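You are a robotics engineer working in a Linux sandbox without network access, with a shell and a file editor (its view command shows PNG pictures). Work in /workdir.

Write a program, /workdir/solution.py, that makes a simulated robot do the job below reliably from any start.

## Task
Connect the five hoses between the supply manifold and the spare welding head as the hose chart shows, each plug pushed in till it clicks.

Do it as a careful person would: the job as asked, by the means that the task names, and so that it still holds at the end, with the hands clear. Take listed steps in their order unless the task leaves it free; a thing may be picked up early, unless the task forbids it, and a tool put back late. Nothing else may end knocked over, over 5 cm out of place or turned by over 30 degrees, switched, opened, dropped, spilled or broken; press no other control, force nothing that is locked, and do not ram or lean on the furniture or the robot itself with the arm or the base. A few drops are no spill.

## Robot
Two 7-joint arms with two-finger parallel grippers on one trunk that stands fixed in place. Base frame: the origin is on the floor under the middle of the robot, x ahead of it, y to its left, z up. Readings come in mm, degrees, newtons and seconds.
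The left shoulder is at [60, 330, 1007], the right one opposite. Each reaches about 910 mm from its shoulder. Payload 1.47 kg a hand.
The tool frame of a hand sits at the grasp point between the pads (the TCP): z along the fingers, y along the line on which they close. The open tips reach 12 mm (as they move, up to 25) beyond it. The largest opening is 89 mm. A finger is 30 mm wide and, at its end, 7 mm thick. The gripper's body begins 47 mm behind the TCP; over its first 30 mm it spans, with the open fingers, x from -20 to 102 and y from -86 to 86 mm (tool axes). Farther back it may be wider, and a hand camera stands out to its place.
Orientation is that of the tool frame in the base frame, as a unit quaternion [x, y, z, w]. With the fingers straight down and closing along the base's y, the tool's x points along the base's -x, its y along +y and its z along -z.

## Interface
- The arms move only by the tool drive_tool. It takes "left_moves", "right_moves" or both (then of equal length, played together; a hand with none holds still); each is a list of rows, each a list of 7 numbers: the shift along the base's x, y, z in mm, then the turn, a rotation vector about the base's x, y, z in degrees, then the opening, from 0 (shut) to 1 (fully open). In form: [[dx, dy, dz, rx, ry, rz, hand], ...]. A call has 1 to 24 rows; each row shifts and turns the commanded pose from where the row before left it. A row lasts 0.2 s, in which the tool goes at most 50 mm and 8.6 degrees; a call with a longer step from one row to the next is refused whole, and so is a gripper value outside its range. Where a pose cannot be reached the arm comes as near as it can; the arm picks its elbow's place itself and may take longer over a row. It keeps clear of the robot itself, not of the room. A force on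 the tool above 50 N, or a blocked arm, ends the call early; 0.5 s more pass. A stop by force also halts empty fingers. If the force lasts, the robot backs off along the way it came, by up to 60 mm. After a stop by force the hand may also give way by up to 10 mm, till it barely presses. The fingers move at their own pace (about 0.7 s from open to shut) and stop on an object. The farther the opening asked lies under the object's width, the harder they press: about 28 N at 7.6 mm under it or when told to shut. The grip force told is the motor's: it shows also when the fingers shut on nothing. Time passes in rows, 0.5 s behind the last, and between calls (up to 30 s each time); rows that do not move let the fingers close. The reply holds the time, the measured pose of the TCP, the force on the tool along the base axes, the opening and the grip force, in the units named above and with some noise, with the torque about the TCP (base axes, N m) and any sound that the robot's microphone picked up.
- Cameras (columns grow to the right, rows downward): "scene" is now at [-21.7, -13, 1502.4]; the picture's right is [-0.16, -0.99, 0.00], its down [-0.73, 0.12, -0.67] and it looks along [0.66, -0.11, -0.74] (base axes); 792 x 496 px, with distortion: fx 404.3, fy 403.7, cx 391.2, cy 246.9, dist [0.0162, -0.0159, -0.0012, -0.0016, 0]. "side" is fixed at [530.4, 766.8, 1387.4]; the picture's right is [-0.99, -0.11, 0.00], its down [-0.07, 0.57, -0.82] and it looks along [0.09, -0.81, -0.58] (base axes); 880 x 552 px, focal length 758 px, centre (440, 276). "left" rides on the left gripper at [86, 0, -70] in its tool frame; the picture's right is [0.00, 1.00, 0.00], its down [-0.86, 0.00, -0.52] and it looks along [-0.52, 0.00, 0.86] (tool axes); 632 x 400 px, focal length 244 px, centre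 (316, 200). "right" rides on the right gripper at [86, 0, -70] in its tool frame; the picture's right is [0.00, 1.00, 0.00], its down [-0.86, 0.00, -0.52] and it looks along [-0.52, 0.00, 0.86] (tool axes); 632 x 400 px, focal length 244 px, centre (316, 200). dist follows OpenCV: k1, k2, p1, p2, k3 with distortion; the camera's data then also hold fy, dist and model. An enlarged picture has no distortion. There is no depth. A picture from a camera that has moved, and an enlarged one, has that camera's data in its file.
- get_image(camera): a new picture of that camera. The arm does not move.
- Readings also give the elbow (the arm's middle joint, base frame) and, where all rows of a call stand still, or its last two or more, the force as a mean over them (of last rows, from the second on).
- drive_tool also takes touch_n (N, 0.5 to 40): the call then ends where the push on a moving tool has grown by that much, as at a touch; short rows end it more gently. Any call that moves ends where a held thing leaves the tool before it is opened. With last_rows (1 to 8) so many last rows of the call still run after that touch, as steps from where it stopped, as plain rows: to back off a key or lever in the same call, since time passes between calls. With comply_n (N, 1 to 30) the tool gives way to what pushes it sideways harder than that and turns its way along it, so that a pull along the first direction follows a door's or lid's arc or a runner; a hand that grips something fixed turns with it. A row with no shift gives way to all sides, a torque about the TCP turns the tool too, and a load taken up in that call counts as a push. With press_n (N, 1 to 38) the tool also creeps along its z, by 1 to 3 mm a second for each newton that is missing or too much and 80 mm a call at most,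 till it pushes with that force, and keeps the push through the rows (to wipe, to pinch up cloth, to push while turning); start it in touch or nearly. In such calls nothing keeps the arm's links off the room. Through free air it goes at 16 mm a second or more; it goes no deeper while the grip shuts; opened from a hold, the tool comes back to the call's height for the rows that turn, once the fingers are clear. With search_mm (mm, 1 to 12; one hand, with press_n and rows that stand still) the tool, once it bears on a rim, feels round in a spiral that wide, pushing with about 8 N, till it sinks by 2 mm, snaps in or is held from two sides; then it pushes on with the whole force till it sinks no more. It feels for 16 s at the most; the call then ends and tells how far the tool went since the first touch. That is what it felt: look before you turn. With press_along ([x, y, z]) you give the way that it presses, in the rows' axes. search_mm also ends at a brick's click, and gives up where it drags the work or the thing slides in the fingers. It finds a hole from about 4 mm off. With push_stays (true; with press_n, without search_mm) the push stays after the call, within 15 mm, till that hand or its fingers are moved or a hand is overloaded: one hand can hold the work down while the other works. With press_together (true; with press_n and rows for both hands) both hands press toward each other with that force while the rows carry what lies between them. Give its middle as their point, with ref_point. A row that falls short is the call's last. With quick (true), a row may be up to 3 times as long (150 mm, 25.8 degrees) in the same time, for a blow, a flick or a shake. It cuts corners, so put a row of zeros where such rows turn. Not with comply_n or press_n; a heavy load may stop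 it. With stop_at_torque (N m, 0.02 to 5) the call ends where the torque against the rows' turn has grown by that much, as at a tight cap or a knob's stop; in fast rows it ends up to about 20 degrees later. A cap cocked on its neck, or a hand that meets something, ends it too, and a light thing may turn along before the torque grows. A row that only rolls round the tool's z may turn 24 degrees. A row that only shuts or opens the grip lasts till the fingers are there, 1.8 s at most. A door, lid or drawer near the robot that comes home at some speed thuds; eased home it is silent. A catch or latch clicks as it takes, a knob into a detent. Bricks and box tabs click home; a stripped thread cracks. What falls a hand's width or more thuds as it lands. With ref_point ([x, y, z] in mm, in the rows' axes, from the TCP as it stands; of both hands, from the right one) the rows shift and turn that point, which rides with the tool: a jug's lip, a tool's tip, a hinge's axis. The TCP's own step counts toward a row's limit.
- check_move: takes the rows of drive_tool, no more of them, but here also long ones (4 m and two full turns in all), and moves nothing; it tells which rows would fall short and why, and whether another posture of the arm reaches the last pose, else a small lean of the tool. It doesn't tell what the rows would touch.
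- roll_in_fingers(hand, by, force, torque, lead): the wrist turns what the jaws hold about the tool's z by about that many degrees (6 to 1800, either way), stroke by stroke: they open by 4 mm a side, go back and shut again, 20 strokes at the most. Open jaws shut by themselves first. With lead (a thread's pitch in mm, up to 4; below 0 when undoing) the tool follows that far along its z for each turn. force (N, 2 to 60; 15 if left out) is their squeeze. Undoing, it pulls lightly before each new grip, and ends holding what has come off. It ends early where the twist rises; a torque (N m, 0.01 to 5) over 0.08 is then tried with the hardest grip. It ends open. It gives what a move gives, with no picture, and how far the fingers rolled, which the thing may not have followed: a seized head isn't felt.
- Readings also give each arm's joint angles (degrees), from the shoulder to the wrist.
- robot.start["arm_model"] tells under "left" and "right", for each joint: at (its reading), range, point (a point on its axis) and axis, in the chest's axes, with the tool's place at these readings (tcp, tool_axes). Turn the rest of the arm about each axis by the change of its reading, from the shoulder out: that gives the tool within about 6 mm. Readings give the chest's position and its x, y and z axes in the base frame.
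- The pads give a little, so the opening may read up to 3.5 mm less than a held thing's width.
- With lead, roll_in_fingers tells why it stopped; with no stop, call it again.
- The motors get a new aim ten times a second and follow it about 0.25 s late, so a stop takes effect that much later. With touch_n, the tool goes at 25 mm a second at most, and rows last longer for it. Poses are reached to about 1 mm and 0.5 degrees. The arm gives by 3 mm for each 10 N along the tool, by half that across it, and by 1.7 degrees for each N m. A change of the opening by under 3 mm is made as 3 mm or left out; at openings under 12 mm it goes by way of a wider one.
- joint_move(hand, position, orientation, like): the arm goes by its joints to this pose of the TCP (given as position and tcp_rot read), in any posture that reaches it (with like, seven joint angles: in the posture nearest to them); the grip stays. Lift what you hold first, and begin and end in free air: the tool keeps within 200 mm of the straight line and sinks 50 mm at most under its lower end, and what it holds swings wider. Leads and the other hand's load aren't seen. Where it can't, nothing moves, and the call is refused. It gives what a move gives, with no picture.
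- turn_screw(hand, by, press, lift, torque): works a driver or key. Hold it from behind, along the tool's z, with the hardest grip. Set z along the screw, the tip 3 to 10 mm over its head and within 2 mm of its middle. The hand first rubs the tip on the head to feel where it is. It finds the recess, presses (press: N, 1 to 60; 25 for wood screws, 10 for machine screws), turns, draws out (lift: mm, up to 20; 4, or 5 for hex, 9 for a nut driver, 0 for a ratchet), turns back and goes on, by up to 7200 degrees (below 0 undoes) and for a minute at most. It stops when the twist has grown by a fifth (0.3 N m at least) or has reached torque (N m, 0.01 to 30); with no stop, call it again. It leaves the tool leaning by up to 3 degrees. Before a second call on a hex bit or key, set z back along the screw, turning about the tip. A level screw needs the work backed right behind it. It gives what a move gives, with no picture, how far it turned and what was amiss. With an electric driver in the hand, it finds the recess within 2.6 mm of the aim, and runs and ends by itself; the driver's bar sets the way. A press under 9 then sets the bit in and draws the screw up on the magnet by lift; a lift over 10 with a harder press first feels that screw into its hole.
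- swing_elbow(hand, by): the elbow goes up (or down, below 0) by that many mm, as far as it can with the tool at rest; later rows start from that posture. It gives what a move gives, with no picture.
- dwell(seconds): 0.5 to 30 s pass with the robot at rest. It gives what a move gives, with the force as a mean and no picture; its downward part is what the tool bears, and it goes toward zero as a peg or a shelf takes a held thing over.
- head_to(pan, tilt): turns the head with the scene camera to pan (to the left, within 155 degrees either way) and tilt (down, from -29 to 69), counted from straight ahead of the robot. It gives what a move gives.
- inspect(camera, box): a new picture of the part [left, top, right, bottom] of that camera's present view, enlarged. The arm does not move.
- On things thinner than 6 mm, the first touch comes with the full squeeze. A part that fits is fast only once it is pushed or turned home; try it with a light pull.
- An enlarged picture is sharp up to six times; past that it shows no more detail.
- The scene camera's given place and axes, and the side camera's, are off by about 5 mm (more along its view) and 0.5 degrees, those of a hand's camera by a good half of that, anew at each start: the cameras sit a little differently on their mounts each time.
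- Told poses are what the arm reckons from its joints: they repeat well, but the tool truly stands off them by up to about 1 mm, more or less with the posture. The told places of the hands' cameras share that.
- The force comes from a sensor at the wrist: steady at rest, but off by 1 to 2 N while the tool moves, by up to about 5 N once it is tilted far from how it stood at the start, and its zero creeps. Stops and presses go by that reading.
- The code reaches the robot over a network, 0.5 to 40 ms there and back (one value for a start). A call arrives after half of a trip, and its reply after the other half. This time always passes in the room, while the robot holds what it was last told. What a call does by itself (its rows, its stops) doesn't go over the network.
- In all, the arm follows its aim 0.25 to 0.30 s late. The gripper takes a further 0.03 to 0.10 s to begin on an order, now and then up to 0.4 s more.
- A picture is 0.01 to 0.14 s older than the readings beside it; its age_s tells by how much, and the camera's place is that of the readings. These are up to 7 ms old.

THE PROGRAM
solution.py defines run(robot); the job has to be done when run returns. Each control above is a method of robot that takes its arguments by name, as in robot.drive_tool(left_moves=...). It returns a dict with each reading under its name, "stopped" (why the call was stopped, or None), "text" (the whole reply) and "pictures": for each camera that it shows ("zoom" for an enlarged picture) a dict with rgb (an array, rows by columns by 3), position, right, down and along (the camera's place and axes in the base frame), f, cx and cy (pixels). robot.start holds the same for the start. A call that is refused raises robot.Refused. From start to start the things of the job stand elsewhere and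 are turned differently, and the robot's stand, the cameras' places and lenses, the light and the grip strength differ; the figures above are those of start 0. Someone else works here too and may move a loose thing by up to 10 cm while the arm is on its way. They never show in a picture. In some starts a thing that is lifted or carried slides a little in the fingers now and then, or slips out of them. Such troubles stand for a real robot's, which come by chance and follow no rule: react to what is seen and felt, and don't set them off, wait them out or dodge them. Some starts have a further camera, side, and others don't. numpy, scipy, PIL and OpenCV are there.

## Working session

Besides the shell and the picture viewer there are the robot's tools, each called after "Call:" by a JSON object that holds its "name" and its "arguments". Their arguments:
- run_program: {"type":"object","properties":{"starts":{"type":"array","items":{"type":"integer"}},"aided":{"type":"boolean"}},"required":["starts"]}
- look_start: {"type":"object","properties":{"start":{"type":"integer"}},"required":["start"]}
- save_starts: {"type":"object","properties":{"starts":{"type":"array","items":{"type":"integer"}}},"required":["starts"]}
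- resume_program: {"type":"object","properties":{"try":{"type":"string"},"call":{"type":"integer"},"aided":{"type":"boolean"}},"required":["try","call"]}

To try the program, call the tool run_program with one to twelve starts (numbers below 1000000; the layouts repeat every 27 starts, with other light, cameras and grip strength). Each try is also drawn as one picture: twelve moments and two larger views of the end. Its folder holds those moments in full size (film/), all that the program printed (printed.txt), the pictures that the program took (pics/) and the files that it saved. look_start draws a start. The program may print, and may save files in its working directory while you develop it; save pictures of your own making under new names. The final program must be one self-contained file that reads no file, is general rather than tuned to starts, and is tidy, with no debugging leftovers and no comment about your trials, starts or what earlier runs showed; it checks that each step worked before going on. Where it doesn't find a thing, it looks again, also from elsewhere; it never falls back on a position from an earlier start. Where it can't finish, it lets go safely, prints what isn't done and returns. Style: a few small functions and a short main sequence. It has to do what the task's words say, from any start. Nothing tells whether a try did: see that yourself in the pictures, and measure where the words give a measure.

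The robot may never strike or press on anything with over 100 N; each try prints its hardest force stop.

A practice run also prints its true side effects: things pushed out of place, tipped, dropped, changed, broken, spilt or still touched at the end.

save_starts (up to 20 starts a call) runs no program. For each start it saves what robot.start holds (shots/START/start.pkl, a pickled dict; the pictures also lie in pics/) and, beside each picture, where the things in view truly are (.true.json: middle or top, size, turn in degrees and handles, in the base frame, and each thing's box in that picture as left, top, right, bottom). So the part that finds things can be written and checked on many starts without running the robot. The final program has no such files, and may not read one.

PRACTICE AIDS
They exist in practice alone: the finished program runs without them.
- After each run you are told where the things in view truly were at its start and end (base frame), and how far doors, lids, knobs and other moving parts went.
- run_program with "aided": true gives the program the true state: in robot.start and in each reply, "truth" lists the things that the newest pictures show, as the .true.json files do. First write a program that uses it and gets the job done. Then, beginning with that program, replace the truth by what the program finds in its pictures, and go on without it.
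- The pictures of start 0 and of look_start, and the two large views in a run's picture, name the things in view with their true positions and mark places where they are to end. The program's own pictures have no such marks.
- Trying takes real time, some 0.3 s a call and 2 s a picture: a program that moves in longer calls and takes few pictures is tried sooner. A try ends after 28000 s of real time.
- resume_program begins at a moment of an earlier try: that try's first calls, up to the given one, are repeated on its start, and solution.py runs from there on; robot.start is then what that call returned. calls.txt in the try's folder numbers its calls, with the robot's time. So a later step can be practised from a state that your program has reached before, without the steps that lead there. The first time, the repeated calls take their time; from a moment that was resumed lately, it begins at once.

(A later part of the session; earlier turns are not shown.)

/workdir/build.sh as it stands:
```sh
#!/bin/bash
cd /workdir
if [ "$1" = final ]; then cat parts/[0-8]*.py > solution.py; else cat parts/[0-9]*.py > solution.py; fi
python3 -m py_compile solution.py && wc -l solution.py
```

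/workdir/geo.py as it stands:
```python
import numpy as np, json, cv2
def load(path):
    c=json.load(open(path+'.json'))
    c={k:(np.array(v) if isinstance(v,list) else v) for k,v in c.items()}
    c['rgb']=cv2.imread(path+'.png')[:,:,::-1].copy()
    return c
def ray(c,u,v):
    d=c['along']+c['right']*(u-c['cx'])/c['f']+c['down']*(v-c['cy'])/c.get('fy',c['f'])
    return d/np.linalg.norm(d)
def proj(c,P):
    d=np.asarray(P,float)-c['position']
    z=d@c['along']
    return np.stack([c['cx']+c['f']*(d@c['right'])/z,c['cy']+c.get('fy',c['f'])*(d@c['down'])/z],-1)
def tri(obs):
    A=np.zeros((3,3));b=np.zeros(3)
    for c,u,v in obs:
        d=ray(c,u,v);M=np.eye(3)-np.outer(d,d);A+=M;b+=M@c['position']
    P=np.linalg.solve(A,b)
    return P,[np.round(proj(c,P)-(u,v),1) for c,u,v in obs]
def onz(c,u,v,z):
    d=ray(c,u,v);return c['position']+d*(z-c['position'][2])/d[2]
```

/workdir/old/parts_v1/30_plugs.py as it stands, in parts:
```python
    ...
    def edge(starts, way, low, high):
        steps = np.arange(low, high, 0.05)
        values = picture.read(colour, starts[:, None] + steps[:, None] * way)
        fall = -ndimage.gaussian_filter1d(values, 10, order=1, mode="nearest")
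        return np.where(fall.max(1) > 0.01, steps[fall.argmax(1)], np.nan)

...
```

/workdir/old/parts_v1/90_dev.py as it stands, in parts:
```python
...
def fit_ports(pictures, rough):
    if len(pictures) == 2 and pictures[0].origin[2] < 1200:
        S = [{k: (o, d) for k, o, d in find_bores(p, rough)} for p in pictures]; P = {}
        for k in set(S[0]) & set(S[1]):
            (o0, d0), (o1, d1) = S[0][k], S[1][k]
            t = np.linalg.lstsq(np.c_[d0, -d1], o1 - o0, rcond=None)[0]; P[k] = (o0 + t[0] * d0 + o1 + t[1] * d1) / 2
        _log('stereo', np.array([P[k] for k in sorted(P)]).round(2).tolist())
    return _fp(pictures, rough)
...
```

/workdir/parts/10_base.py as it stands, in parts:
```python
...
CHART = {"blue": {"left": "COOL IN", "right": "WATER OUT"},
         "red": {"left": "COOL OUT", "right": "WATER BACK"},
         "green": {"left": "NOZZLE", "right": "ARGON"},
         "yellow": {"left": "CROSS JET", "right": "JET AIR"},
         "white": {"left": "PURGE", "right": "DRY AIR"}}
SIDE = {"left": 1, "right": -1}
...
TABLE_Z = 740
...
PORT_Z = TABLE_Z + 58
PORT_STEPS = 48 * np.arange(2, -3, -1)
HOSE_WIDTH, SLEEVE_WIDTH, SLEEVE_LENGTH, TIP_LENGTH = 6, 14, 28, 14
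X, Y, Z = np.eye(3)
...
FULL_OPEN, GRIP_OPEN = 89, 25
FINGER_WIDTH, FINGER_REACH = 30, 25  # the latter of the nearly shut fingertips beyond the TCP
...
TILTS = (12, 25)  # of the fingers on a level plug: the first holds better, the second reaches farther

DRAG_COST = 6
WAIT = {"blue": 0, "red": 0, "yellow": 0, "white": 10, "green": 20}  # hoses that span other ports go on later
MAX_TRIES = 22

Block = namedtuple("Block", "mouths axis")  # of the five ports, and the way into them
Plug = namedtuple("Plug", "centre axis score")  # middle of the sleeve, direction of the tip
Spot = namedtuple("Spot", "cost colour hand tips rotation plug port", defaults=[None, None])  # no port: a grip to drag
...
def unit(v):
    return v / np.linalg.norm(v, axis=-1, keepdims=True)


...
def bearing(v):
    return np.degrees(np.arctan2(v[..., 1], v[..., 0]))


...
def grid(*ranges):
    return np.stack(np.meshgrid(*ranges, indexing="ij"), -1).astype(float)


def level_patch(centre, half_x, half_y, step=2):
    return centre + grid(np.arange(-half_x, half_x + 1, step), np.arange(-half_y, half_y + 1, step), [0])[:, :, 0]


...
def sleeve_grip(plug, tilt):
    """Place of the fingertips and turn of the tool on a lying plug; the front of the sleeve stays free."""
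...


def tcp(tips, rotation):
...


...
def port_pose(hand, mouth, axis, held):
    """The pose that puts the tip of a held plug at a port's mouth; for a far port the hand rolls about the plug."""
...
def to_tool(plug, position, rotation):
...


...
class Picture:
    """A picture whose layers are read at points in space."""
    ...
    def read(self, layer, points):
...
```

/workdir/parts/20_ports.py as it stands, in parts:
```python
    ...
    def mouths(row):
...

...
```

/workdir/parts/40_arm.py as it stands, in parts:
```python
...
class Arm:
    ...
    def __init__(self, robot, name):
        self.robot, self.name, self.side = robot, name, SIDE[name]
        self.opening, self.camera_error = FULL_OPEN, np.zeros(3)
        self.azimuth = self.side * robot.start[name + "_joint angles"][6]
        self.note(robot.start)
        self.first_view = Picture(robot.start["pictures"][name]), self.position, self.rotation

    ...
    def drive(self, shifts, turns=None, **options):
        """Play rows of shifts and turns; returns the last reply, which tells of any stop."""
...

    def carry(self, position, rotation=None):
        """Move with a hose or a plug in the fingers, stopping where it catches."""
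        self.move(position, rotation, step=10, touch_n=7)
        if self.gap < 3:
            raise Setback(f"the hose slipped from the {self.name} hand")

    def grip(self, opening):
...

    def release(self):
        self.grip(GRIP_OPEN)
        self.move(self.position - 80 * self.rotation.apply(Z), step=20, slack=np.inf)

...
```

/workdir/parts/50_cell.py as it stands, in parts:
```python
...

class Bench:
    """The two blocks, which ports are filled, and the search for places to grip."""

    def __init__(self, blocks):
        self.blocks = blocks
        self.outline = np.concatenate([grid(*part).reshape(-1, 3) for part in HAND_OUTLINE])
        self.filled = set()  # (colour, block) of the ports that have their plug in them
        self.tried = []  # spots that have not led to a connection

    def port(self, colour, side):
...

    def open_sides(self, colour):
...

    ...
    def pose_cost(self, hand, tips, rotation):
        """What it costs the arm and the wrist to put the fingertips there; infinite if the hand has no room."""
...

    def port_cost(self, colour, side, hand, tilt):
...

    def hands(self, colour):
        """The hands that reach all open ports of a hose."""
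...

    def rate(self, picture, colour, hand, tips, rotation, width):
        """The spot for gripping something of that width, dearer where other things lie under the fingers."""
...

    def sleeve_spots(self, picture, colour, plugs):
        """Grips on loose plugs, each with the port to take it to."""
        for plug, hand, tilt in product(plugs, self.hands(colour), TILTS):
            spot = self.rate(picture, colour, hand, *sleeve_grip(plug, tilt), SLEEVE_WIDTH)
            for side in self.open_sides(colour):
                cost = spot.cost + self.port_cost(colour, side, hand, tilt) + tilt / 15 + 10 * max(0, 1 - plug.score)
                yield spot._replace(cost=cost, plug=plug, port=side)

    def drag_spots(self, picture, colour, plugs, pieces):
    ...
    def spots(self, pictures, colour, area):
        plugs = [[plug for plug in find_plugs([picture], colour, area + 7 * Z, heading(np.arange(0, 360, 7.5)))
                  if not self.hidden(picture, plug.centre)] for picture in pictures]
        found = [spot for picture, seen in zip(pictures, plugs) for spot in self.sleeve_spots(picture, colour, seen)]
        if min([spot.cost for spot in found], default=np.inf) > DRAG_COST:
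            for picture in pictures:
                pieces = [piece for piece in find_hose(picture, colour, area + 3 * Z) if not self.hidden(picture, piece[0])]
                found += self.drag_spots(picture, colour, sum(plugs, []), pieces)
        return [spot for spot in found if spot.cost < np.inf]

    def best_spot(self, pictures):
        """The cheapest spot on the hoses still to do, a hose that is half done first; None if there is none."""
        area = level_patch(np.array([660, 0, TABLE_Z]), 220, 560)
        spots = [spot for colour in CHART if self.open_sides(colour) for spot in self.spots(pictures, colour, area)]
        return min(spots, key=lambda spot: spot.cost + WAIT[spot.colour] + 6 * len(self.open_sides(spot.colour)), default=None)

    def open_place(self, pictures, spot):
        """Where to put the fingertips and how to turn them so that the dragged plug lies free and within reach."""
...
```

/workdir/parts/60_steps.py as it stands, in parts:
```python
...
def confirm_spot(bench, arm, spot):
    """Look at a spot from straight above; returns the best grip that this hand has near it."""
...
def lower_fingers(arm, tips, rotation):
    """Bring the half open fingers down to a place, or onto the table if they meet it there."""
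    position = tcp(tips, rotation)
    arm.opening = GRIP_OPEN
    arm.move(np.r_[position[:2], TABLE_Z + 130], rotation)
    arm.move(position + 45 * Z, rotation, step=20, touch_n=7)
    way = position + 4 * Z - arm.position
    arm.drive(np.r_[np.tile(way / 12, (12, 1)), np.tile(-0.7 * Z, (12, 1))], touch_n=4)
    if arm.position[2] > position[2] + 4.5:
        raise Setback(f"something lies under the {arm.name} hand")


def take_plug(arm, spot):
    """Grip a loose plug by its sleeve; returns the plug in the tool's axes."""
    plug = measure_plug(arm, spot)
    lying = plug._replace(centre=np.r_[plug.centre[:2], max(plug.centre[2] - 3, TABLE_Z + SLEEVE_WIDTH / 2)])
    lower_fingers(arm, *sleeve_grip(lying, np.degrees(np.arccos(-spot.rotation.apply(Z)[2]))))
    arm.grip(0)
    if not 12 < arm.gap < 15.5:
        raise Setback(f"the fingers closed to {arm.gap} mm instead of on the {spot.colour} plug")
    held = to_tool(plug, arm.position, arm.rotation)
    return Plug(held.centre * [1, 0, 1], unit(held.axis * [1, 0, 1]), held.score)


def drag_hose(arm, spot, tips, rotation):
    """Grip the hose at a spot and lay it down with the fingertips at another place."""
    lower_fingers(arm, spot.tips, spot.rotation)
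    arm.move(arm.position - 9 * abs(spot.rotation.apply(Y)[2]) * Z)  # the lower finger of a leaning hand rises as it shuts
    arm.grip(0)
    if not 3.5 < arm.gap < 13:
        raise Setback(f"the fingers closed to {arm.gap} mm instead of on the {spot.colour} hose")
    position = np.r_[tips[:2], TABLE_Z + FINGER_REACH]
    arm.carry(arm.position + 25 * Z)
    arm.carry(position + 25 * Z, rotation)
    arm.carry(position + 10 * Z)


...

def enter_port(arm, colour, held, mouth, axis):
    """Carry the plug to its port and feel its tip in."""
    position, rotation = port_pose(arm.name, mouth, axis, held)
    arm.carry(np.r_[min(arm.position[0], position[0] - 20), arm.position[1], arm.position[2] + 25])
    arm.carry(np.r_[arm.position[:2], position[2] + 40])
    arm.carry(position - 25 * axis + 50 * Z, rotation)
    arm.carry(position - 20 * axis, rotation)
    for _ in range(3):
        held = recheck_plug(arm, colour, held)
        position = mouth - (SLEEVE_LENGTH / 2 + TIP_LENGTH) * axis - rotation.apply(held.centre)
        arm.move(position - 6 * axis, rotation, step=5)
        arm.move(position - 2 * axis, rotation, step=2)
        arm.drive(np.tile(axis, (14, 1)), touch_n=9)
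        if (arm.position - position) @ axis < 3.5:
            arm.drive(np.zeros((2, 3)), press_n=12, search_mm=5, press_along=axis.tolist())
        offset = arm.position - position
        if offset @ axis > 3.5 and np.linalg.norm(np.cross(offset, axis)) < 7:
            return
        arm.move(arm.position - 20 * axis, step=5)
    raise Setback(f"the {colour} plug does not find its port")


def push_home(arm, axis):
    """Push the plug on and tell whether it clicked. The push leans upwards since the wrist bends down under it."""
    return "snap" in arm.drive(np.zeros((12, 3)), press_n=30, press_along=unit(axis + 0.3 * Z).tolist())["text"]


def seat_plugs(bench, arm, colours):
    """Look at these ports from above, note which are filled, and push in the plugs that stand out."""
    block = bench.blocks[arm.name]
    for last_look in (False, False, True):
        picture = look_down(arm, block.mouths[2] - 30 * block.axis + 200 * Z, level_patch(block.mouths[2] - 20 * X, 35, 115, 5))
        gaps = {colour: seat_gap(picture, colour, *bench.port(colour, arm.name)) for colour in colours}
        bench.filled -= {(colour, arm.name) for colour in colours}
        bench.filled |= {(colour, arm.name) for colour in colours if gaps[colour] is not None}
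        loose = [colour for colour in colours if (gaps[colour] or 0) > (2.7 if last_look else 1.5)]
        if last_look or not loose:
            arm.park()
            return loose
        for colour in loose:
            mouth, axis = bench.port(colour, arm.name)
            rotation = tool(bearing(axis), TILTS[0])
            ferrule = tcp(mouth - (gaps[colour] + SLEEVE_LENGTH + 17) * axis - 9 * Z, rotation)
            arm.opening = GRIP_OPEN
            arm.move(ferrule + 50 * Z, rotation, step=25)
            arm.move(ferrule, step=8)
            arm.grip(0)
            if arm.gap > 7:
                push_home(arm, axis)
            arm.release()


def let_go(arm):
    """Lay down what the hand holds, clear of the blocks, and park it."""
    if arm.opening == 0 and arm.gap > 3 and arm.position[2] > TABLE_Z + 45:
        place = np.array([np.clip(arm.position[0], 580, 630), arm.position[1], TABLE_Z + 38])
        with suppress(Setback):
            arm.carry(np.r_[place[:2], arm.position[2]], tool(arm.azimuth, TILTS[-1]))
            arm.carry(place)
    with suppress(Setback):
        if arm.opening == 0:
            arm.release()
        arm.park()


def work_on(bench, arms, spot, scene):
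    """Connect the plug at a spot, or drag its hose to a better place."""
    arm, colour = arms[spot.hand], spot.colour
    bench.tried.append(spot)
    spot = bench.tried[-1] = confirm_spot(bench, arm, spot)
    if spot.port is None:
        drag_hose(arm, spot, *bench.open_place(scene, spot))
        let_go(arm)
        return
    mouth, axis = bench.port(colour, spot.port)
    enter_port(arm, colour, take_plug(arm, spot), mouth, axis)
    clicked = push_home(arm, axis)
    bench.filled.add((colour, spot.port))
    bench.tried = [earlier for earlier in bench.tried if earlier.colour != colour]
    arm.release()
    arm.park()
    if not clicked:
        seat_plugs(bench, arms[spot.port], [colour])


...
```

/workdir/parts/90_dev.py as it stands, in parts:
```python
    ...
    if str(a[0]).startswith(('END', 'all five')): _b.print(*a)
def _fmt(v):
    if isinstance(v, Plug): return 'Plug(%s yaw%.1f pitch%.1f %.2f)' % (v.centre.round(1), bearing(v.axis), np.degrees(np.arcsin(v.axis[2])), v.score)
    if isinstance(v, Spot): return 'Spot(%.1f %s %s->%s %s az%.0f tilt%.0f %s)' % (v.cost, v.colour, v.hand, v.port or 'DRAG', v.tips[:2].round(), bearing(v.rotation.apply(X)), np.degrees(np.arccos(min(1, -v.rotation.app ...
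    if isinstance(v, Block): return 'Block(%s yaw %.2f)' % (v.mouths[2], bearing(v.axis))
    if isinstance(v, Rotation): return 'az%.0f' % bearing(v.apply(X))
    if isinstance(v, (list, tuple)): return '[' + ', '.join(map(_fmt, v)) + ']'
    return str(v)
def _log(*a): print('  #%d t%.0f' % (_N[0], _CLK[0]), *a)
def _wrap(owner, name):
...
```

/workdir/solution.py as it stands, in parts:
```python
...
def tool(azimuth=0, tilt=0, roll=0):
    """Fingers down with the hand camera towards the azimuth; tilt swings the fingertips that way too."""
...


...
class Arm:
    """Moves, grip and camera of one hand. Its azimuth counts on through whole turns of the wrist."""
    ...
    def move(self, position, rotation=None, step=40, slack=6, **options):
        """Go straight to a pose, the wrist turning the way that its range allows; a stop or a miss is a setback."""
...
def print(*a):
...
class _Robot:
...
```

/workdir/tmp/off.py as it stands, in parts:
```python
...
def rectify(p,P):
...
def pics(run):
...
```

View /workdir/tmp/a.png

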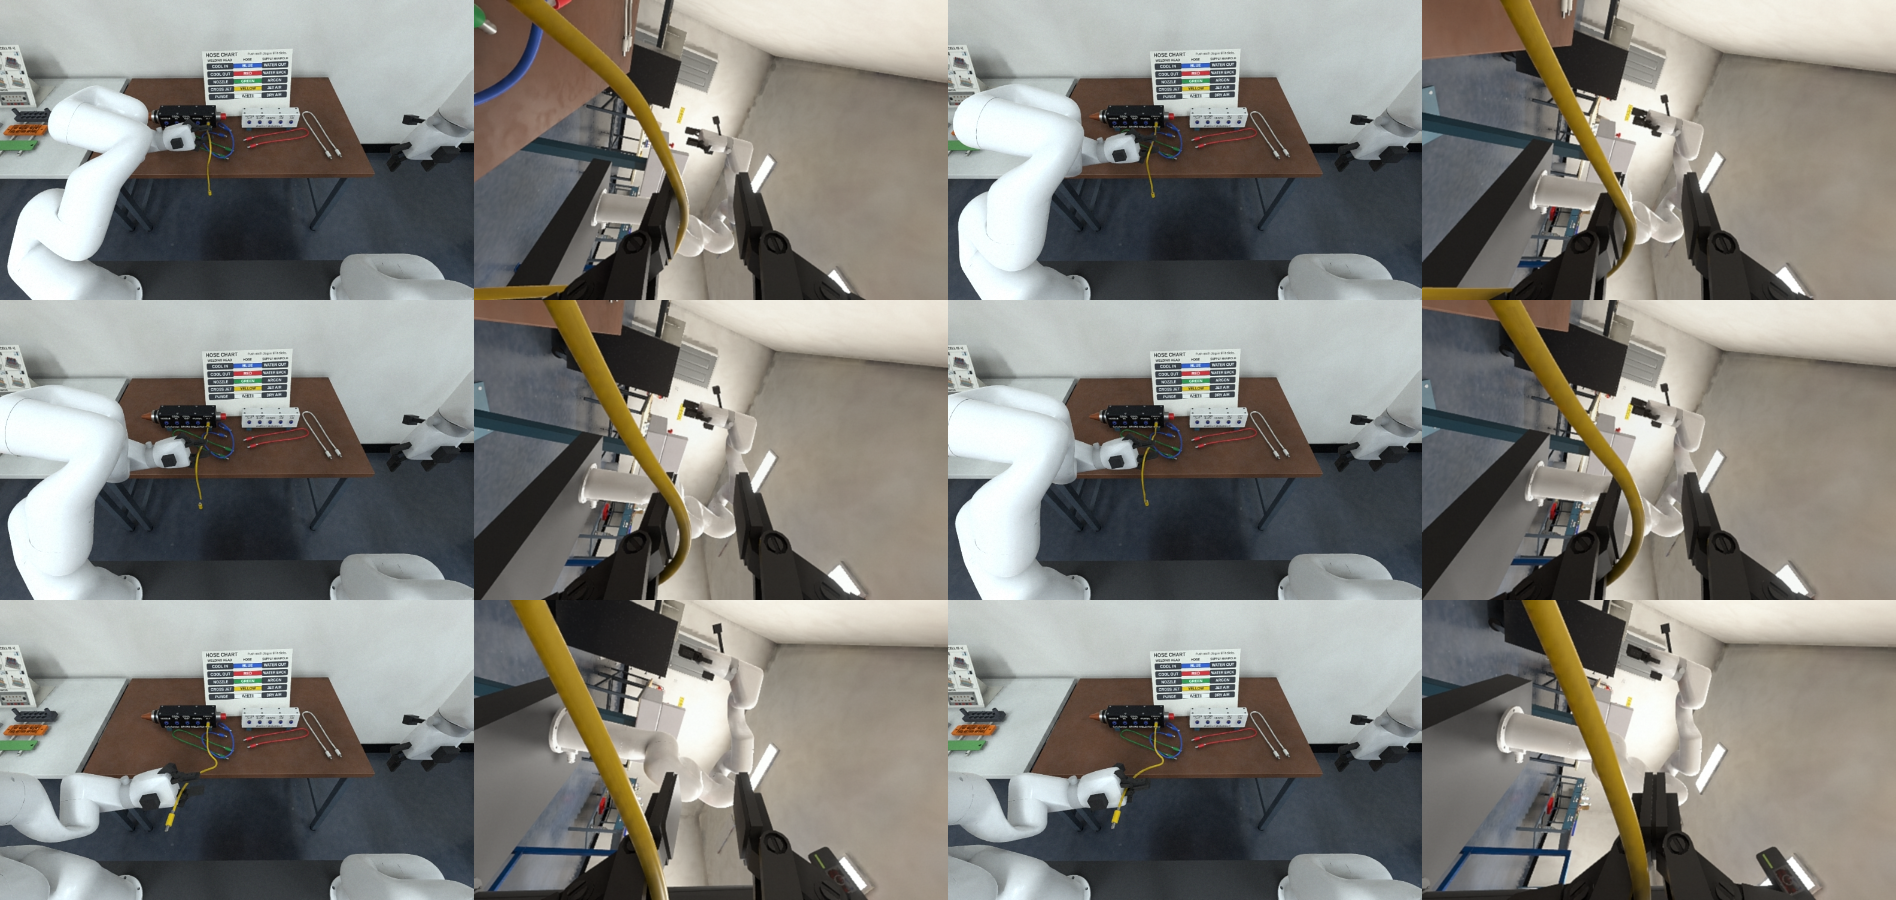

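```bash
cd /workdir && cat > tmp/exp1.py <<'E'

def run(robot):
    robot = _Robot(robot)
    robot.start = dict(robot.start); robot.start['pictures'] = {'left': robot.get_image(camera='left')['pictures']['left']}
    arm = Arm(robot, 'left'); arm.azimuth = 0; arm.opening = 0
    def snap():
        robot.get_image(camera='scene'); robot.get_image(camera='side') if SIDECAM else None
    SIDECAM = True
    try: robot.get_image(camera='side')
    except Exception: SIDECAM = False
    def go(p, r, step=20):
        try: arm.move(np.array(p, float), r, step=step)
        except Setback as e: print(e)
        snap()
    go([640, 124, 1100], tool(-15, 50))
    go([620, 124, 1420], tool(-15, 85))
    go([600, -200, 1420], tool(-45, 85))
    go([600, -200, 1340], tool(-45, 85))
    go([620, -20, 1120], tool(-20, 50))
    go([660, 124, 870], tool(0, 12))
    go([668, 124, 821], tool(0, 12))
E
./build.sh && cat tmp/exp1.py >> solution.py
```

```text
827 solution.py
```

Call:
{"name": "resume_program", "arguments": {"try": "019_start4", "call": 40, "aided": true}}

```text
start 4: the program ran to its end; ended at 92 s after 23 calls; force stops 0; side effects: yellow hose b is still touched; picture: runs/022_start4/film.png
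truly, at the start (base frame, mm): blue hose middle [659.0, 76.0, 763.0]; blue hose plug middle [735.0, 35.0, 747.0], turned -27.0 degrees; blue hose plug middle [693.0, 58.0, 750.0], turned -38.0 degrees; red hose middle [695.0, -221.0, 744.0]; red hose plug middle [629.0, -72.0, 747.0], turned -172.0 degrees; red hose plug middle [672.0, -55.0, 747.0], turned 175.0 degrees; green hose middle [665.0, 181.0, 744.0]; green hose plug middle [609.0, 26.0, 747.0], turned 154.0 degrees; green hose plug middle [568.0, 48.0, 747.0], turned -28.0 degrees; yellow hose middle [494.0, -171.0, 739.0]; yellow hose plug middle [539.0, -13.0, 747.0], turned -27.0 degrees; yellow hose plug middle [581.0, -32.0, 747.0], turned -25.0 degrees; white hose middle [739.0, -390.0, 744.0]; white hose plug middle [585.0, -448.0, 747.0], turned 136.0 degrees; white hose plug middle [575.0, -404.0, 747.0], turned -109.0 degrees
truly, at the end (base frame, mm): blue hose middle [655.0, 79.0, 759.0]; blue hose plug middle [734.0, 36.0, 747.0], turned -29.0 degrees; blue hose plug middle [693.0, 57.0, 750.0], turned -37.0 degrees; red hose middle [695.0, -221.0, 744.0]; red hose plug middle [630.0, -72.0, 747.0], turned 53.0 degrees; red hose plug middle [672.0, -55.0, 747.0], turned 175.0 degrees; green hose middle [665.0, 181.0, 744.0]; green hose plug middle [609.0, 26.0, 747.0], turned 154.0 degrees; green hose plug middle [569.0, 48.0, 747.0], turned -27.0 degrees; yellow hose middle [526.0, 72.0, 757.0]; yellow hose plug middle [616.0, -83.0, 747.0], turned -150.0 degrees; yellow hose plug middle [685.0, 124.0, 800.0], turned -89.0 degrees; white hose middle [739.0, -390.0, 744.0]; white hose plug middle [585.0, -448.0, 747.0], turned 136.0 degrees; white hose plug middle [575.0, -404.0,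 747.0], turned -109.0 degrees; hose chart middle [934.0, -61.0, 873.0], turned -87.0 degrees
```

```bash
cd /workdir && cut -c1-220 runs/022_start4/log.txt; cat > tmp/f.py <<'E'
import sys;sys.path.insert(0,'/workdir/tmp')
from off import *
fs=[f for f in pics('022_start4') if 'left' not in f]
ims=[cv2.resize(cv2.imread(f+'.png'),(474,300)) for f in fs]
ims+= [ims[0]*0]*(-len(ims)%4)
cv2.imwrite('tmp/a.png',np.vstack([np.hstack(ims[i:i+4]) for i in range(0,len(ims)-3,4)]))
E
rm -f tmp/a.png; python3 tmp/f.py
```

```text
      .1 get_image left p0 [('y', [453.0, 182.0, 405.0], 10), ('y', [685.0, 124.0, 801.0], 90)]
      .2 get_image side p1 [('y', [449.0, 186.0, 406.0], 11), ('y', [685.0, 124.0, 801.0], 90)]
      .3 t74 l n15 d[-28.2   0.2 279.1] -> [639.2, 124.1, 1100.7] F[-1.2, -0.4, -1.8] gap14.0 q[-30, -4, 49, 121, -7, 12, 12] 
      .4 get_image scene p2 [('y', [465.0, 154.0, 566.0], 5), ('y', [665.0, 118.0, 1095.0], 128)]
      .5 get_image side p3 [('y', [466.0, 155.0, 566.0], 5), ('y', [665.0, 118.0, 1095.0], 128)]
      .6 t77 l n16 d[-19.2  -0.1 319.3] -> [620.4, 123.7, 1420.5] F[-1.7, -0.9, -2.8] gap14.0 q[-21, -13, 38, 103, 7, 2, 1] 
      .7 get_image scene p4 [('y', [614.0, 130.0, 856.0], 1), ('y', [644.0, 117.0, 1431.0], 163)]
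      .8 get_image side p5 [('y', [617.0, 131.0, 856.0], 1), ('y', [644.0, 117.0, 1431.0], 163)]
      .9 t81 l n17 d[ -20.4 -323.7   -0.5] -> [599.6, -199.2, 1421.4] F[-0.9, -0.6, -2.3] gap14.0 q[13, 35, 56, 53, -60, 22, 29] 
      .10 get_image scene p6 [('y', [615.0, -230.0, 860.0], 7), ('y', [617.0, -217.0, 1431.0], 163)]
      .11 get_image side p7 [('y', [618.0, -230.0, 860.0], 7), ('y', [617.0, -217.0, 1431.0], 163)]
      .12 t83 l n5 d[  0.4  -0.8 -81.4] -> [600.3, -199.9, 1338.3] F[-1.0, -0.7, -2.7] gap14.0 q[8, 29, 47, 69, -73, 7, 53] 
      .13 get_image scene p8 [('y', [646.0, -175.0, 783.0], 9), ('y', [618.0, -217.0, 1349.0], 163)]
      .14 get_image side p9 [('y', [645.0, -171.0, 782.0], 9), ('y', [618.0, -217.0, 1349.0], 163)]
      .15 t87 l n15 d[  19.7  179.9 -218.3] -> [620.1, -20.2, 1119.5] F[-1.8, -0.2, -1.7] gap14.0 q[-18, 10, 53, 106, -44, 24, 45] 
      .16 get_image scene p10 [('y', [645.0, -29.0, 1114.0], 128)]
      .17 get_image side p11 [('y', [645.0, -29.0, 1114.0], 128)]
      .18 t90 l n15 d[  39.9  144.2 -249.5] -> [660.5, 123.9, 871.0] F[-0.6, -0.5, -0.5] gap14.0 q[-15, 38, 44, 95, -39, 50, 43] 
      .19 get_image scene p12 [('y', [678.0, 124.0, 851.0], 90)]
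      .20 get_image side p13 [('y', [678.0, 124.0, 851.0], 90)]
      .21 t92 l n3 d[  7.5   0.1 -50. ] -> [667.5, 123.7, 821.1] F[-0.4, 0.0, -0.8] gap14.0 q[-12, 43, 39, 94, -42, 46, 46] 
      .22 get_image scene p14 [('y', [685.0, 124.0, 800.0], 90)]
      .23 get_image side p15 [('y', [685.0, 124.0, 800.0], 90)]
```

View /workdir/tmp/a.png

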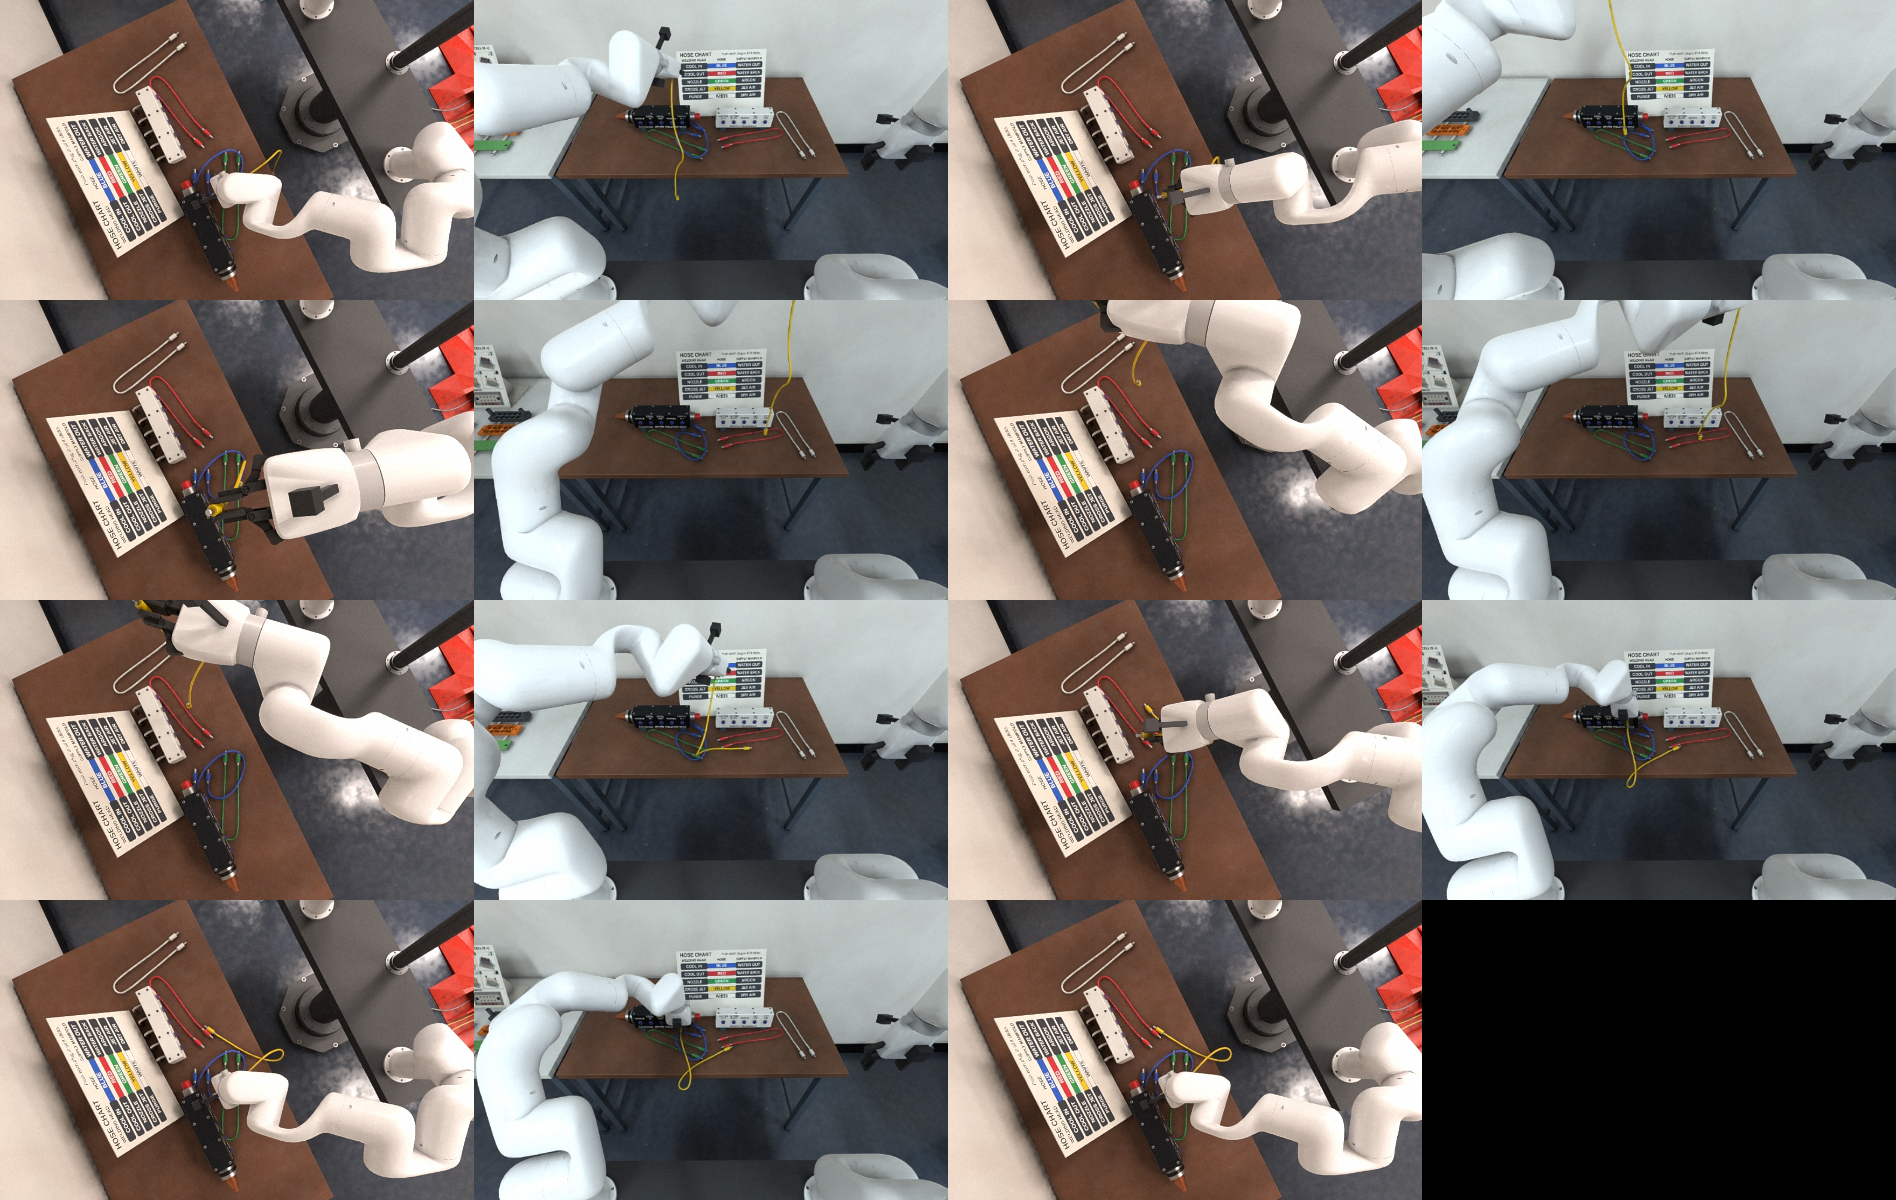

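```bash
cd /workdir && mkdir -p old/parts_v3 && cp parts/* old/parts_v3/ && python3 - <<'E'
import re
def sub(f,a,b):
    s=open(f).read(); assert a in s,(f,a); open(f,'w').write(s.replace(a,b))
B='parts/10_base.py';A='parts/40_arm.py';C='parts/50_cell.py';S='parts/60_steps.py'
sub(B,'''DRAG_COST = 6
WAIT = {"blue": 0, "red": 0, "yellow": 0, "white": 10, "green": 20}  # hoses that span other ports go on later
MAX_TRIES = 22''','''DRAG_COST, REDO_COST, LOOP_COST = 8, 12, 8
WAIT = {"blue": 0, "red": 0, "yellow": 0, "white": 10, "green": 0}  # hoses that span other ports go on later
MAX_TRIES = 22''')
sub(A,'''    def carry(self, position, rotation=None):
        """Move with a hose or a plug in the fingers, stopping where it catches."""
        self.move(position, rotation, step=10, touch_n=7)''','''    def carry(self, position, rotation=None, slack=6):
        """Move with a hose or a plug in the fingers, stopping where it catches."""
        self.move(position, rotation, step=10, slack=slack, touch_n=7)''')
sub(A,'''    def release(self):
        self.grip(GRIP_OPEN)
        self.move(self.position - 80 * self.rotation.apply(Z), step=20, slack=np.inf)''','''    def release(self):
        self.grip(GRIP_OPEN)
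        self.move(self.position - 80 * self.rotation.apply(Z), step=10, slack=np.inf)''')
sub(A,'''        self.opening, self.camera_error = FULL_OPEN, np.zeros(3)
''','''        self.opening, self.camera_error = FULL_OPEN, np.zeros(3)
        self.taken_at = None  # the pose in which the fingers last closed on the table
''')
sub(C,'''        for plug, hand, tilt in product(plugs, self.hands(colour), TILTS):
            spot = self.rate(picture, colour, hand, *sleeve_grip(plug, tilt), SLEEVE_WIDTH)
            for side in self.open_sides(colour):
                cost = spot.cost + self.port_cost(colour, side, hand, tilt) + tilt / 15 + 10 * max(0, 1 - plug.score)
                yield spot._replace(cost=cost, plug=plug, port=side)
''','''        for plug, hand, tilt in product(plugs, SIDE, TILTS):
            spot = self.rate(picture, colour, hand, *sleeve_grip(plug, tilt), SLEEVE_WIDTH)
            mates = sorted((mate for mate in seen if np.linalg.norm(mate.centre - plug.centre) > 13),
                           key=lambda mate: np.linalg.norm(mate.centre - plug.centre))
            for side in self.open_sides(colour):
                cost = spot.cost + self.port_cost(colour, side, hand, tilt) + tilt / 15 + 10 * max(0, 1 - plug.score)
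                if len(self.open_sides(colour)) == 2:
                    cost += mate_cost(plug, mates[0], side) if mates else 2
                yield spot._replace(cost=cost, plug=plug, port=side)

    def seated_spot(self, colour, side):
        """The grip on a connected plug."""
        mouth, axis = self.port(colour, side)
        plug = Plug(mouth - SLEEVE_LENGTH / 2 * axis, axis, 1)
        cost = REDO_COST + 3 * sum(spot.colour == colour and spot.port == side for spot in self.tried)
        return Spot(cost, colour, side, *sleeve_grip(plug, TILTS[0]), plug, side)
''')
sub(C,'def sleeve_spots(self, picture, colour, plugs):','def sleeve_spots(self, picture, colour, plugs, seen):')
sub(C,'''        found = [spot for picture, seen in zip(pictures, plugs) for spot in self.sleeve_spots(picture, colour, seen)]
''','''        found = [spot for picture, own in zip(pictures, plugs) for spot in self.sleeve_spots(picture, colour, own, own if len(own) > 1 else sum(plugs, []))]
''')
sub(C,'''        return min(spots, key=lambda spot: spot.cost + WAIT[spot.colour] + 6 * len(self.open_sides(spot.colour)), default=None)
''','''        spots += [self.seated_spot(colour, side) for colour, side in self.filled if self.open_sides(colour)]
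        front = {spot.colour: spot.tips[0] for spot in sorted(spots, key=lambda spot: -spot.tips[0]) if spot.port}
        return min(spots, default=None, key=lambda spot: spot.cost + WAIT[spot.colour] + 12 * len(self.open_sides(spot.colour))
                   + min(front.get(spot.colour, 700), 620) / 15)
''')
sub(C,'''class Bench:''','''def mate_cost(plug, mate, side):
    """What speaks against starting a hose with this plug and this block.

    The hose keeps its bend, so it loops if the plugs swap sides, and it may draw the other plug over the table's edge.
    """
    swapped = SIDE[side] * np.cross(plug.axis, mate.centre - plug.centre)[2] > 0
    return LOOP_COST * swapped + np.clip(plug.centre[0] - mate.centre[0], 0, 45) / 45 * max(0, 610 - mate.centre[0]) / 12


class Bench:''')
sub(S,'''    arm.grip(0)
    if not 12 < arm.gap < 15.5:''','''    arm.grip(0)
    if not 13.2 < arm.gap < 15.5:''')
sub(S,'''    if arm.position[2] > position[2] + 4.5:
''','''    arm.taken_at = arm.position, rotation
    if arm.position[2] > position[2] + 4.5:
''')
sub(S,'''def drag_hose(''','''def grip_at_port(arm, tips, rotation):
    """Close the fingers on a plug that sticks in its port."""
    arm.opening = GRIP_OPEN
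    arm.move(tcp(tips, rotation) + 70 * Z, rotation, step=25)
    arm.move(tcp(tips, rotation), step=8, touch_n=7)
    arm.grip(0)


def hoist_hose(arm, spot):
    """Draw a connected plug out again and lift it till the other end hangs free over the table."""
    grip_at_port(arm, spot.tips, spot.rotation)
    held = to_tool(spot.plug, arm.position, arm.rotation)
    arm.taken_at = np.array([620, arm.position[1], TABLE_Z + FINGER_REACH]), tool(-60 * arm.side, TILTS[0])
    arm.move(arm.position - 35 * spot.plug.axis, step=3)
    arm.carry(np.r_[640, arm.position[1], 1000], slack=np.inf)
    arm.carry(np.array([610, -100 * arm.side, 1380]), tool(-45 * arm.side, 80), slack=np.inf)
    return held


def drag_hose(''')
sub(S,'''def enter_port(arm, colour, held, mouth, axis):
    """Carry the plug to its port and feel its tip in."""
    position, rotation = port_pose(arm.name, mouth, axis, held)
    arm.carry(np.r_[min(arm.position[0], position[0] - 20), arm.position[1], arm.position[2] + 25])
    arm.carry(np.r_[arm.position[:2], position[2] + 40])
    arm.carry(position - 25 * axis + 50 * Z, rotation)
''','''def enter_port(arm, colour, held, mouth, axis, rise):
    """Carry the plug over the other hoses to its port and feel its tip in."""
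    position, rotation = port_pose(arm.name, mouth, axis, held)
    if arm.position[2] < PORT_Z:
        arm.carry(np.r_[min(arm.position[0], position[0] - 20), arm.position[1], arm.position[2] + 25])
        arm.carry(np.r_[min(arm.position[0], 610), arm.position[1], position[2] + 160], slack=np.inf)
    arm.carry(position - 70 * axis + rise * Z, rotation, slack=np.inf)
    arm.carry(position - 25 * axis + 40 * Z, rotation)
''')
sub(S,'''    return "snap" in arm.drive(np.zeros((12, 3)), press_n=30, press_along=unit(axis + 0.3 * Z).tolist())["text"]
''','''    replies = [arm.drive(np.zeros((rows, 3)), press_n=force, press_along=unit(axis + 0.3 * Z).tolist())
               for rows, force in ((10, 30), (5, 1))]
    return "snap" in replies[0]["text"]
''')
sub(S,'''            rotation = tool(bearing(axis), TILTS[0])
            ferrule = tcp(mouth - (gaps[colour] + SLEEVE_LENGTH + 17) * axis - 9 * Z, rotation)
            arm.opening = GRIP_OPEN
            arm.move(ferrule + 50 * Z, rotation, step=25)
            arm.move(ferrule, step=8)
            arm.grip(0)
''','''            grip_at_port(arm, mouth - (gaps[colour] + SLEEVE_LENGTH + 17) * axis - 9 * Z, tool(bearing(axis), TILTS[0]))
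''')
sub(S,'''        place = np.array([np.clip(arm.position[0], 580, 630), arm.position[1], TABLE_Z + 38])
        with suppress(Setback):
            arm.carry(np.r_[place[:2], arm.position[2]], tool(arm.azimuth, TILTS[-1]))
            arm.carry(place)''','''        (x, y, _), rotation = arm.taken_at
        with suppress(Setback):
            arm.carry(np.r_[min(arm.position[0], 640), arm.position[1:]])
            arm.carry(np.array([np.clip(x, 590, 650), y, PORT_Z + 60]), rotation, slack=np.inf)
            arm.carry(np.r_[arm.position[:2], TABLE_Z + 38])''')
sub(S,'''    spot = bench.tried[-1] = confirm_spot(bench, arm, spot)
    if spot.port is None:
        drag_hose(arm, spot, *bench.open_place(scene, spot))
        let_go(arm)
        return
    mouth, axis = bench.port(colour, spot.port)
    enter_port(arm, colour, take_plug(arm, spot), mouth, axis)
    clicked = push_home(arm, axis)
    bench.filled.add((colour, spot.port))
    bench.tried = [earlier for earlier in bench.tried if earlier.colour != colour]
''','''    if (colour, spot.port) in bench.filled:
        bench.filled.remove((colour, spot.port))
        held = hoist_hose(arm, spot)
    else:
        spot = bench.tried[-1] = confirm_spot(bench, arm, spot)
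        if spot.port is None:
            drag_hose(arm, spot, *bench.open_place(scene, spot))
            let_go(arm)
            return
        held = take_plug(arm, spot)
    mouth, axis = bench.port(colour, spot.port)
    span = max([0] + [np.linalg.norm(bench.port(*end)[0] - mouth) for end in bench.filled if end[0] == colour])
    enter_port(arm, colour, held, mouth, axis, min(170, HOSE_LENGTH - 20 - span))
    clicked = push_home(arm, axis)
    bench.filled.add((colour, spot.port))
    bench.tried = [earlier for earlier in bench.tried if earlier.colour != colour]
''')
sub(B,'HOSE_WIDTH, SLEEVE_WIDTH, SLEEVE_LENGTH, TIP_LENGTH = 6, 14, 28, 14','HOSE_WIDTH, HOSE_LENGTH, SLEEVE_WIDTH, SLEEVE_LENGTH, TIP_LENGTH = 6, 550, 14, 28, 14')
E
./build.sh; cat > tmp/plan.py <<'E'
import sys;sys.path.insert(0,'/workdir/tmp')
from off import *
import time
src=open('parts/90_dev.py').read(); exec(src[src.index('def _fmt'):src.index('def _log')])
blocks={'left':Block(np.array([725.5,220,798])+PORT_STEPS[:,None]*Y,X),'right':Block(np.array([725.5,-160,798])+PORT_STEPS[:,None]*Y,X)}
b=Bench(blocks)
for c in CHART:
    print(c,[(s,h,t,round(b.port_cost(c,s,h,t),1)) for s in SIDE for h in SIDE for t in TILTS if s!=h])
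for s in (2,3,4,7,8,14):
    fs=pics(f'019_start{s}')
    raw=[Picture(load(f)) for f in fs[1:3]]
    sh=[blocks[k].mouths[2]-fit_ports(raw,blocks[k].mouths[2]).mouths[2] for k in SIDE]
    sc=[Picture(load(f),d) for f,d in zip(fs[9:11],sh)]
    area = level_patch(np.array([660, 0, TABLE_Z]), 220, 560)
    print('==',s)
    for c in CHART:
        sp=b.spots(sc,c,area); print('  ',_fmt(min(sp,key=lambda s:s.cost)) if sp else None)
    t=time.time();print(_fmt(b.best_spot(sc)),time.time()-t)
E
python3 tmp/plan.py
```

```text
877 solution.py
blue [('left', 'right', 12, inf), ('left', 'right', 25, inf), ('right', 'left', 12, np.float64(1.2)), ('right', 'left', 25, np.float64(1.2))]
red [('left', 'right', 12, inf), ('left', 'right', 25, np.float64(2.3)), ('right', 'left', 12, np.float64(1.4)), ('right', 'left', 25, np.float64(1.4))]
green [('left', 'right', 12, inf), ('left', 'right', 25, inf), ('right', 'left', 12, np.float64(2.2)), ('right', 'left', 25, np.float64(1.1))]
yellow [('left', 'right', 12, np.float64(1.6)), ('left', 'right', 25, 1), ('right', 'left', 12, inf), ('right', 'left', 25, np.float64(2.1))]
white [('left', 'right', 12, np.float64(2.4)), ('left', 'right', 25, np.float64(1.3)), ('right', 'left', 12, inf), ('right', 'left', 25, inf)]
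== 2
   Spot(10.8 blue left->DRAG [650. 198.] az-60 tilt0 None)
   Spot(3.6 red left->left [596.  14.] az83 tilt12 Plug([596.  18. 747.] yaw82.5 pitch0.0 1.05))
   Spot(11.3 green left->DRAG [674. 298.] az90 tilt8 None)
   Spot(5.9 yellow right->left [ 656. -106.] az90 tilt12 Plug([ 656. -102.  747.] yaw90.0 pitch0.0 1.05))
   Spot(3.2 white right->right [ 595. -393.] az-158 tilt12 Plug([ 592. -394.  747.] yaw-157.5 pitch0.0 1.05))
Spot(3.6 red left->left [596.  14.] az83 tilt12 Plug([596.  18. 747.] yaw82.5 pitch0.0 1.05)) 0.6864511966705322
== 3
   Spot(11.0 blue left->DRAG [662. 116.] az165 tilt0 None)
   Spot(10.3 red right->DRAG [666. -86.] az120 tilt8 None)
   Spot(5.9 green left->right [550. 151.] az-83 tilt25 Plug([550. 148. 747.] yaw-82.5 pitch0.0 1.05))
   Spot(4.3 yellow left->left [630.  42.] az90 tilt12 Plug([630.  46. 747.] yaw90.0 pitch0.0 1.00))
   Spot(2.7 white right->right [ 587. -410.] az-142 tilt12 Plug([ 584. -412.  747.] yaw-142.5 pitch0.0 1.05))
Spot(5.9 green left->right [550. 151.] az-83 tilt25 Plug([550. 148. 747.] yaw-82.5 pitch0.0 1.05)) 0.5687472820281982
== 4
   Spot(11.3 blue left->DRAG [662.  10.] az8 tilt8 None)
   Spot(7.4 red right->left [633. -82.] az112 tilt25 Plug([632. -80. 747.] yaw112.5 pitch0.0 1.05))
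   Spot(8.1 green left->DRAG [646.  88.] az68 tilt0 Plug([612.  32. 747.] yaw-120.0 pitch0.0 0.95))
   Spot(2.1 yellow left->left [537. -21.] az68 tilt12 Plug([538. -18. 747.] yaw67.5 pitch0.0 1.05))
   Spot(2.8 white right->right [ 588. -403.] az-165 tilt12 Plug([ 584. -404.  747.] yaw-165.0 pitch0.0 1.05))
Spot(2.1 yellow left->left [537. -21.] az68 tilt12 Plug([538. -18. 747.] yaw67.5 pitch0.0 1.05)) 0.679680347442627
== 7
   Spot(4.5 blue left->right [608. 118.] az-83 tilt12 Plug([608. 114. 747.] yaw-82.5 pitch0.0 1.05))
   Spot(1.0 red left->left [567.  31.] az68 tilt12 Plug([568.  34. 747.] yaw67.5 pitch0.0 1.05))
   Spot(2.8 green left->right [509. 195.] az-105 tilt25 Plug([508. 192. 747.] yaw-105.0 pitch0.0 1.05))
   Spot(10.6 yellow right->DRAG [ 622. -182.] az38 tilt0 None)
   Spot(2.8 white right->right [ 558. -383.] az165 tilt12 Plug([ 554. -382.  747.] yaw165.0 pitch0.0 1.05))
Spot(2.8 green left->right [509. 195.] az-105 tilt25 Plug([508. 192. 747.] yaw-105.0 pitch0.0 1.05)) 0.5247876644134521
== 8
   Spot(3.5 blue left->right [645. 158.] az-105 tilt12 Plug([644. 154. 747.] yaw-105.0 pitch0.0 1.05))
   Spot(2.3 red left->left [543.  24.] az75 tilt12 Plug([544.  28. 747.] yaw75.0 pitch0.0 1.05))
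   Spot(2.8 green left->right [547. 200.] az-112 tilt25 Plug([546. 198. 747.] yaw-112.5 pitch0.0 1.05))
   Spot(4.5 yellow left->left [654.  48.] az90 tilt12 Plug([654.  52. 747.] yaw90.0 pitch0.0 0.83))
   Spot(2.6 white right->right [ 621. -415.] az-158 tilt12 Plug([ 618. -416.  747.] yaw-157.5 pitch0.0 1.05))
Spot(2.3 red left->left [543.  24.] az75 tilt12 Plug([544.  28. 747.] yaw75.0 pitch0.0 1.05)) 0.3782656192779541
== 14
   Spot(7.0 blue left->right [630. 129.] az-60 tilt12 Plug([632. 126. 747.] yaw-60.0 pitch0.0 1.05))
   Spot(11.4 red right->DRAG [ 702. -342.] az-75 tilt0 None)
   Spot(3.6 green left->right [517.  87.] az-112 tilt12 Plug([516.  84. 747.] yaw-112.5 pitch0.0 1.05))
   Spot(5.0 yellow left->left [621.  32.] az105 tilt12 Plug([620.  36. 747.] yaw105.0 pitch0.0 1.05))
   Spot(2.0 white right->right [ 592. -390.] az180 tilt12 Plug([ 588. -390.  747.] yaw180.0 pitch0.0 1.05))
Spot(3.6 green left->right [517.  87.] az-112 tilt12 Plug([516.  84. 747.] yaw-112.5 pitch0.0 1.05)) 0.47626423835754395
```

```bash
cd /workdir && cat > tmp/f.py <<'E'
import sys;sys.path.insert(0,'/workdir/tmp')
from off import *
src=open('parts/90_dev.py').read(); exec(src[src.index('def _fmt'):src.index('def _log')])
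blocks={'left':Block(np.array([725.5,220,798])+PORT_STEPS[:,None]*Y,X),'right':Block(np.array([725.5,-160,798])+PORT_STEPS[:,None]*Y,X)}
b=Bench(blocks)
ims=[]
for s,c in ((3,'red'),(14,'red'),(7,'yellow'),(2,'green')):
    fs=pics(f'019_start{s}')
    raw=[Picture(load(f)) for f in fs[1:3]]
    sh=[blocks[k].mouths[2]-fit_ports(raw,blocks[k].mouths[2]).mouths[2] for k in SIDE]
    sc=[Picture(load(f),d) for f,d in zip(fs[9:11],sh)]
    area = level_patch(np.array([660, 0, TABLE_Z]), 220, 560)
    print('==',s)
    for x in sorted([x for x in b.spots(sc,c,area) if x.port],key=lambda s:s.cost): print('  ',_fmt(x), round(b.pose_cost(x.hand,x.tips,x.rotation),1))
    P=grid(np.arange(860,440,-1),np.arange(520,-520,-1),[745])[:,:,0]
    ims.append(np.hstack([rectify(sc[0],P[:,:520]),rectify(sc[1],P[:,520:])]))
cv2.imwrite('tmp/a.png',np.vstack([np.hstack(ims[:2]),np.hstack(ims[2:])]))
E
rm -f tmp/a.png; python3 tmp/f.py
```

```text
== 3
   Spot(10.9 red right->right [648. -69.] az128 tilt12 Plug([646. -66. 747.] yaw127.5 pitch0.0 1.05)) 0.3
== 14
== 7
== 2
```

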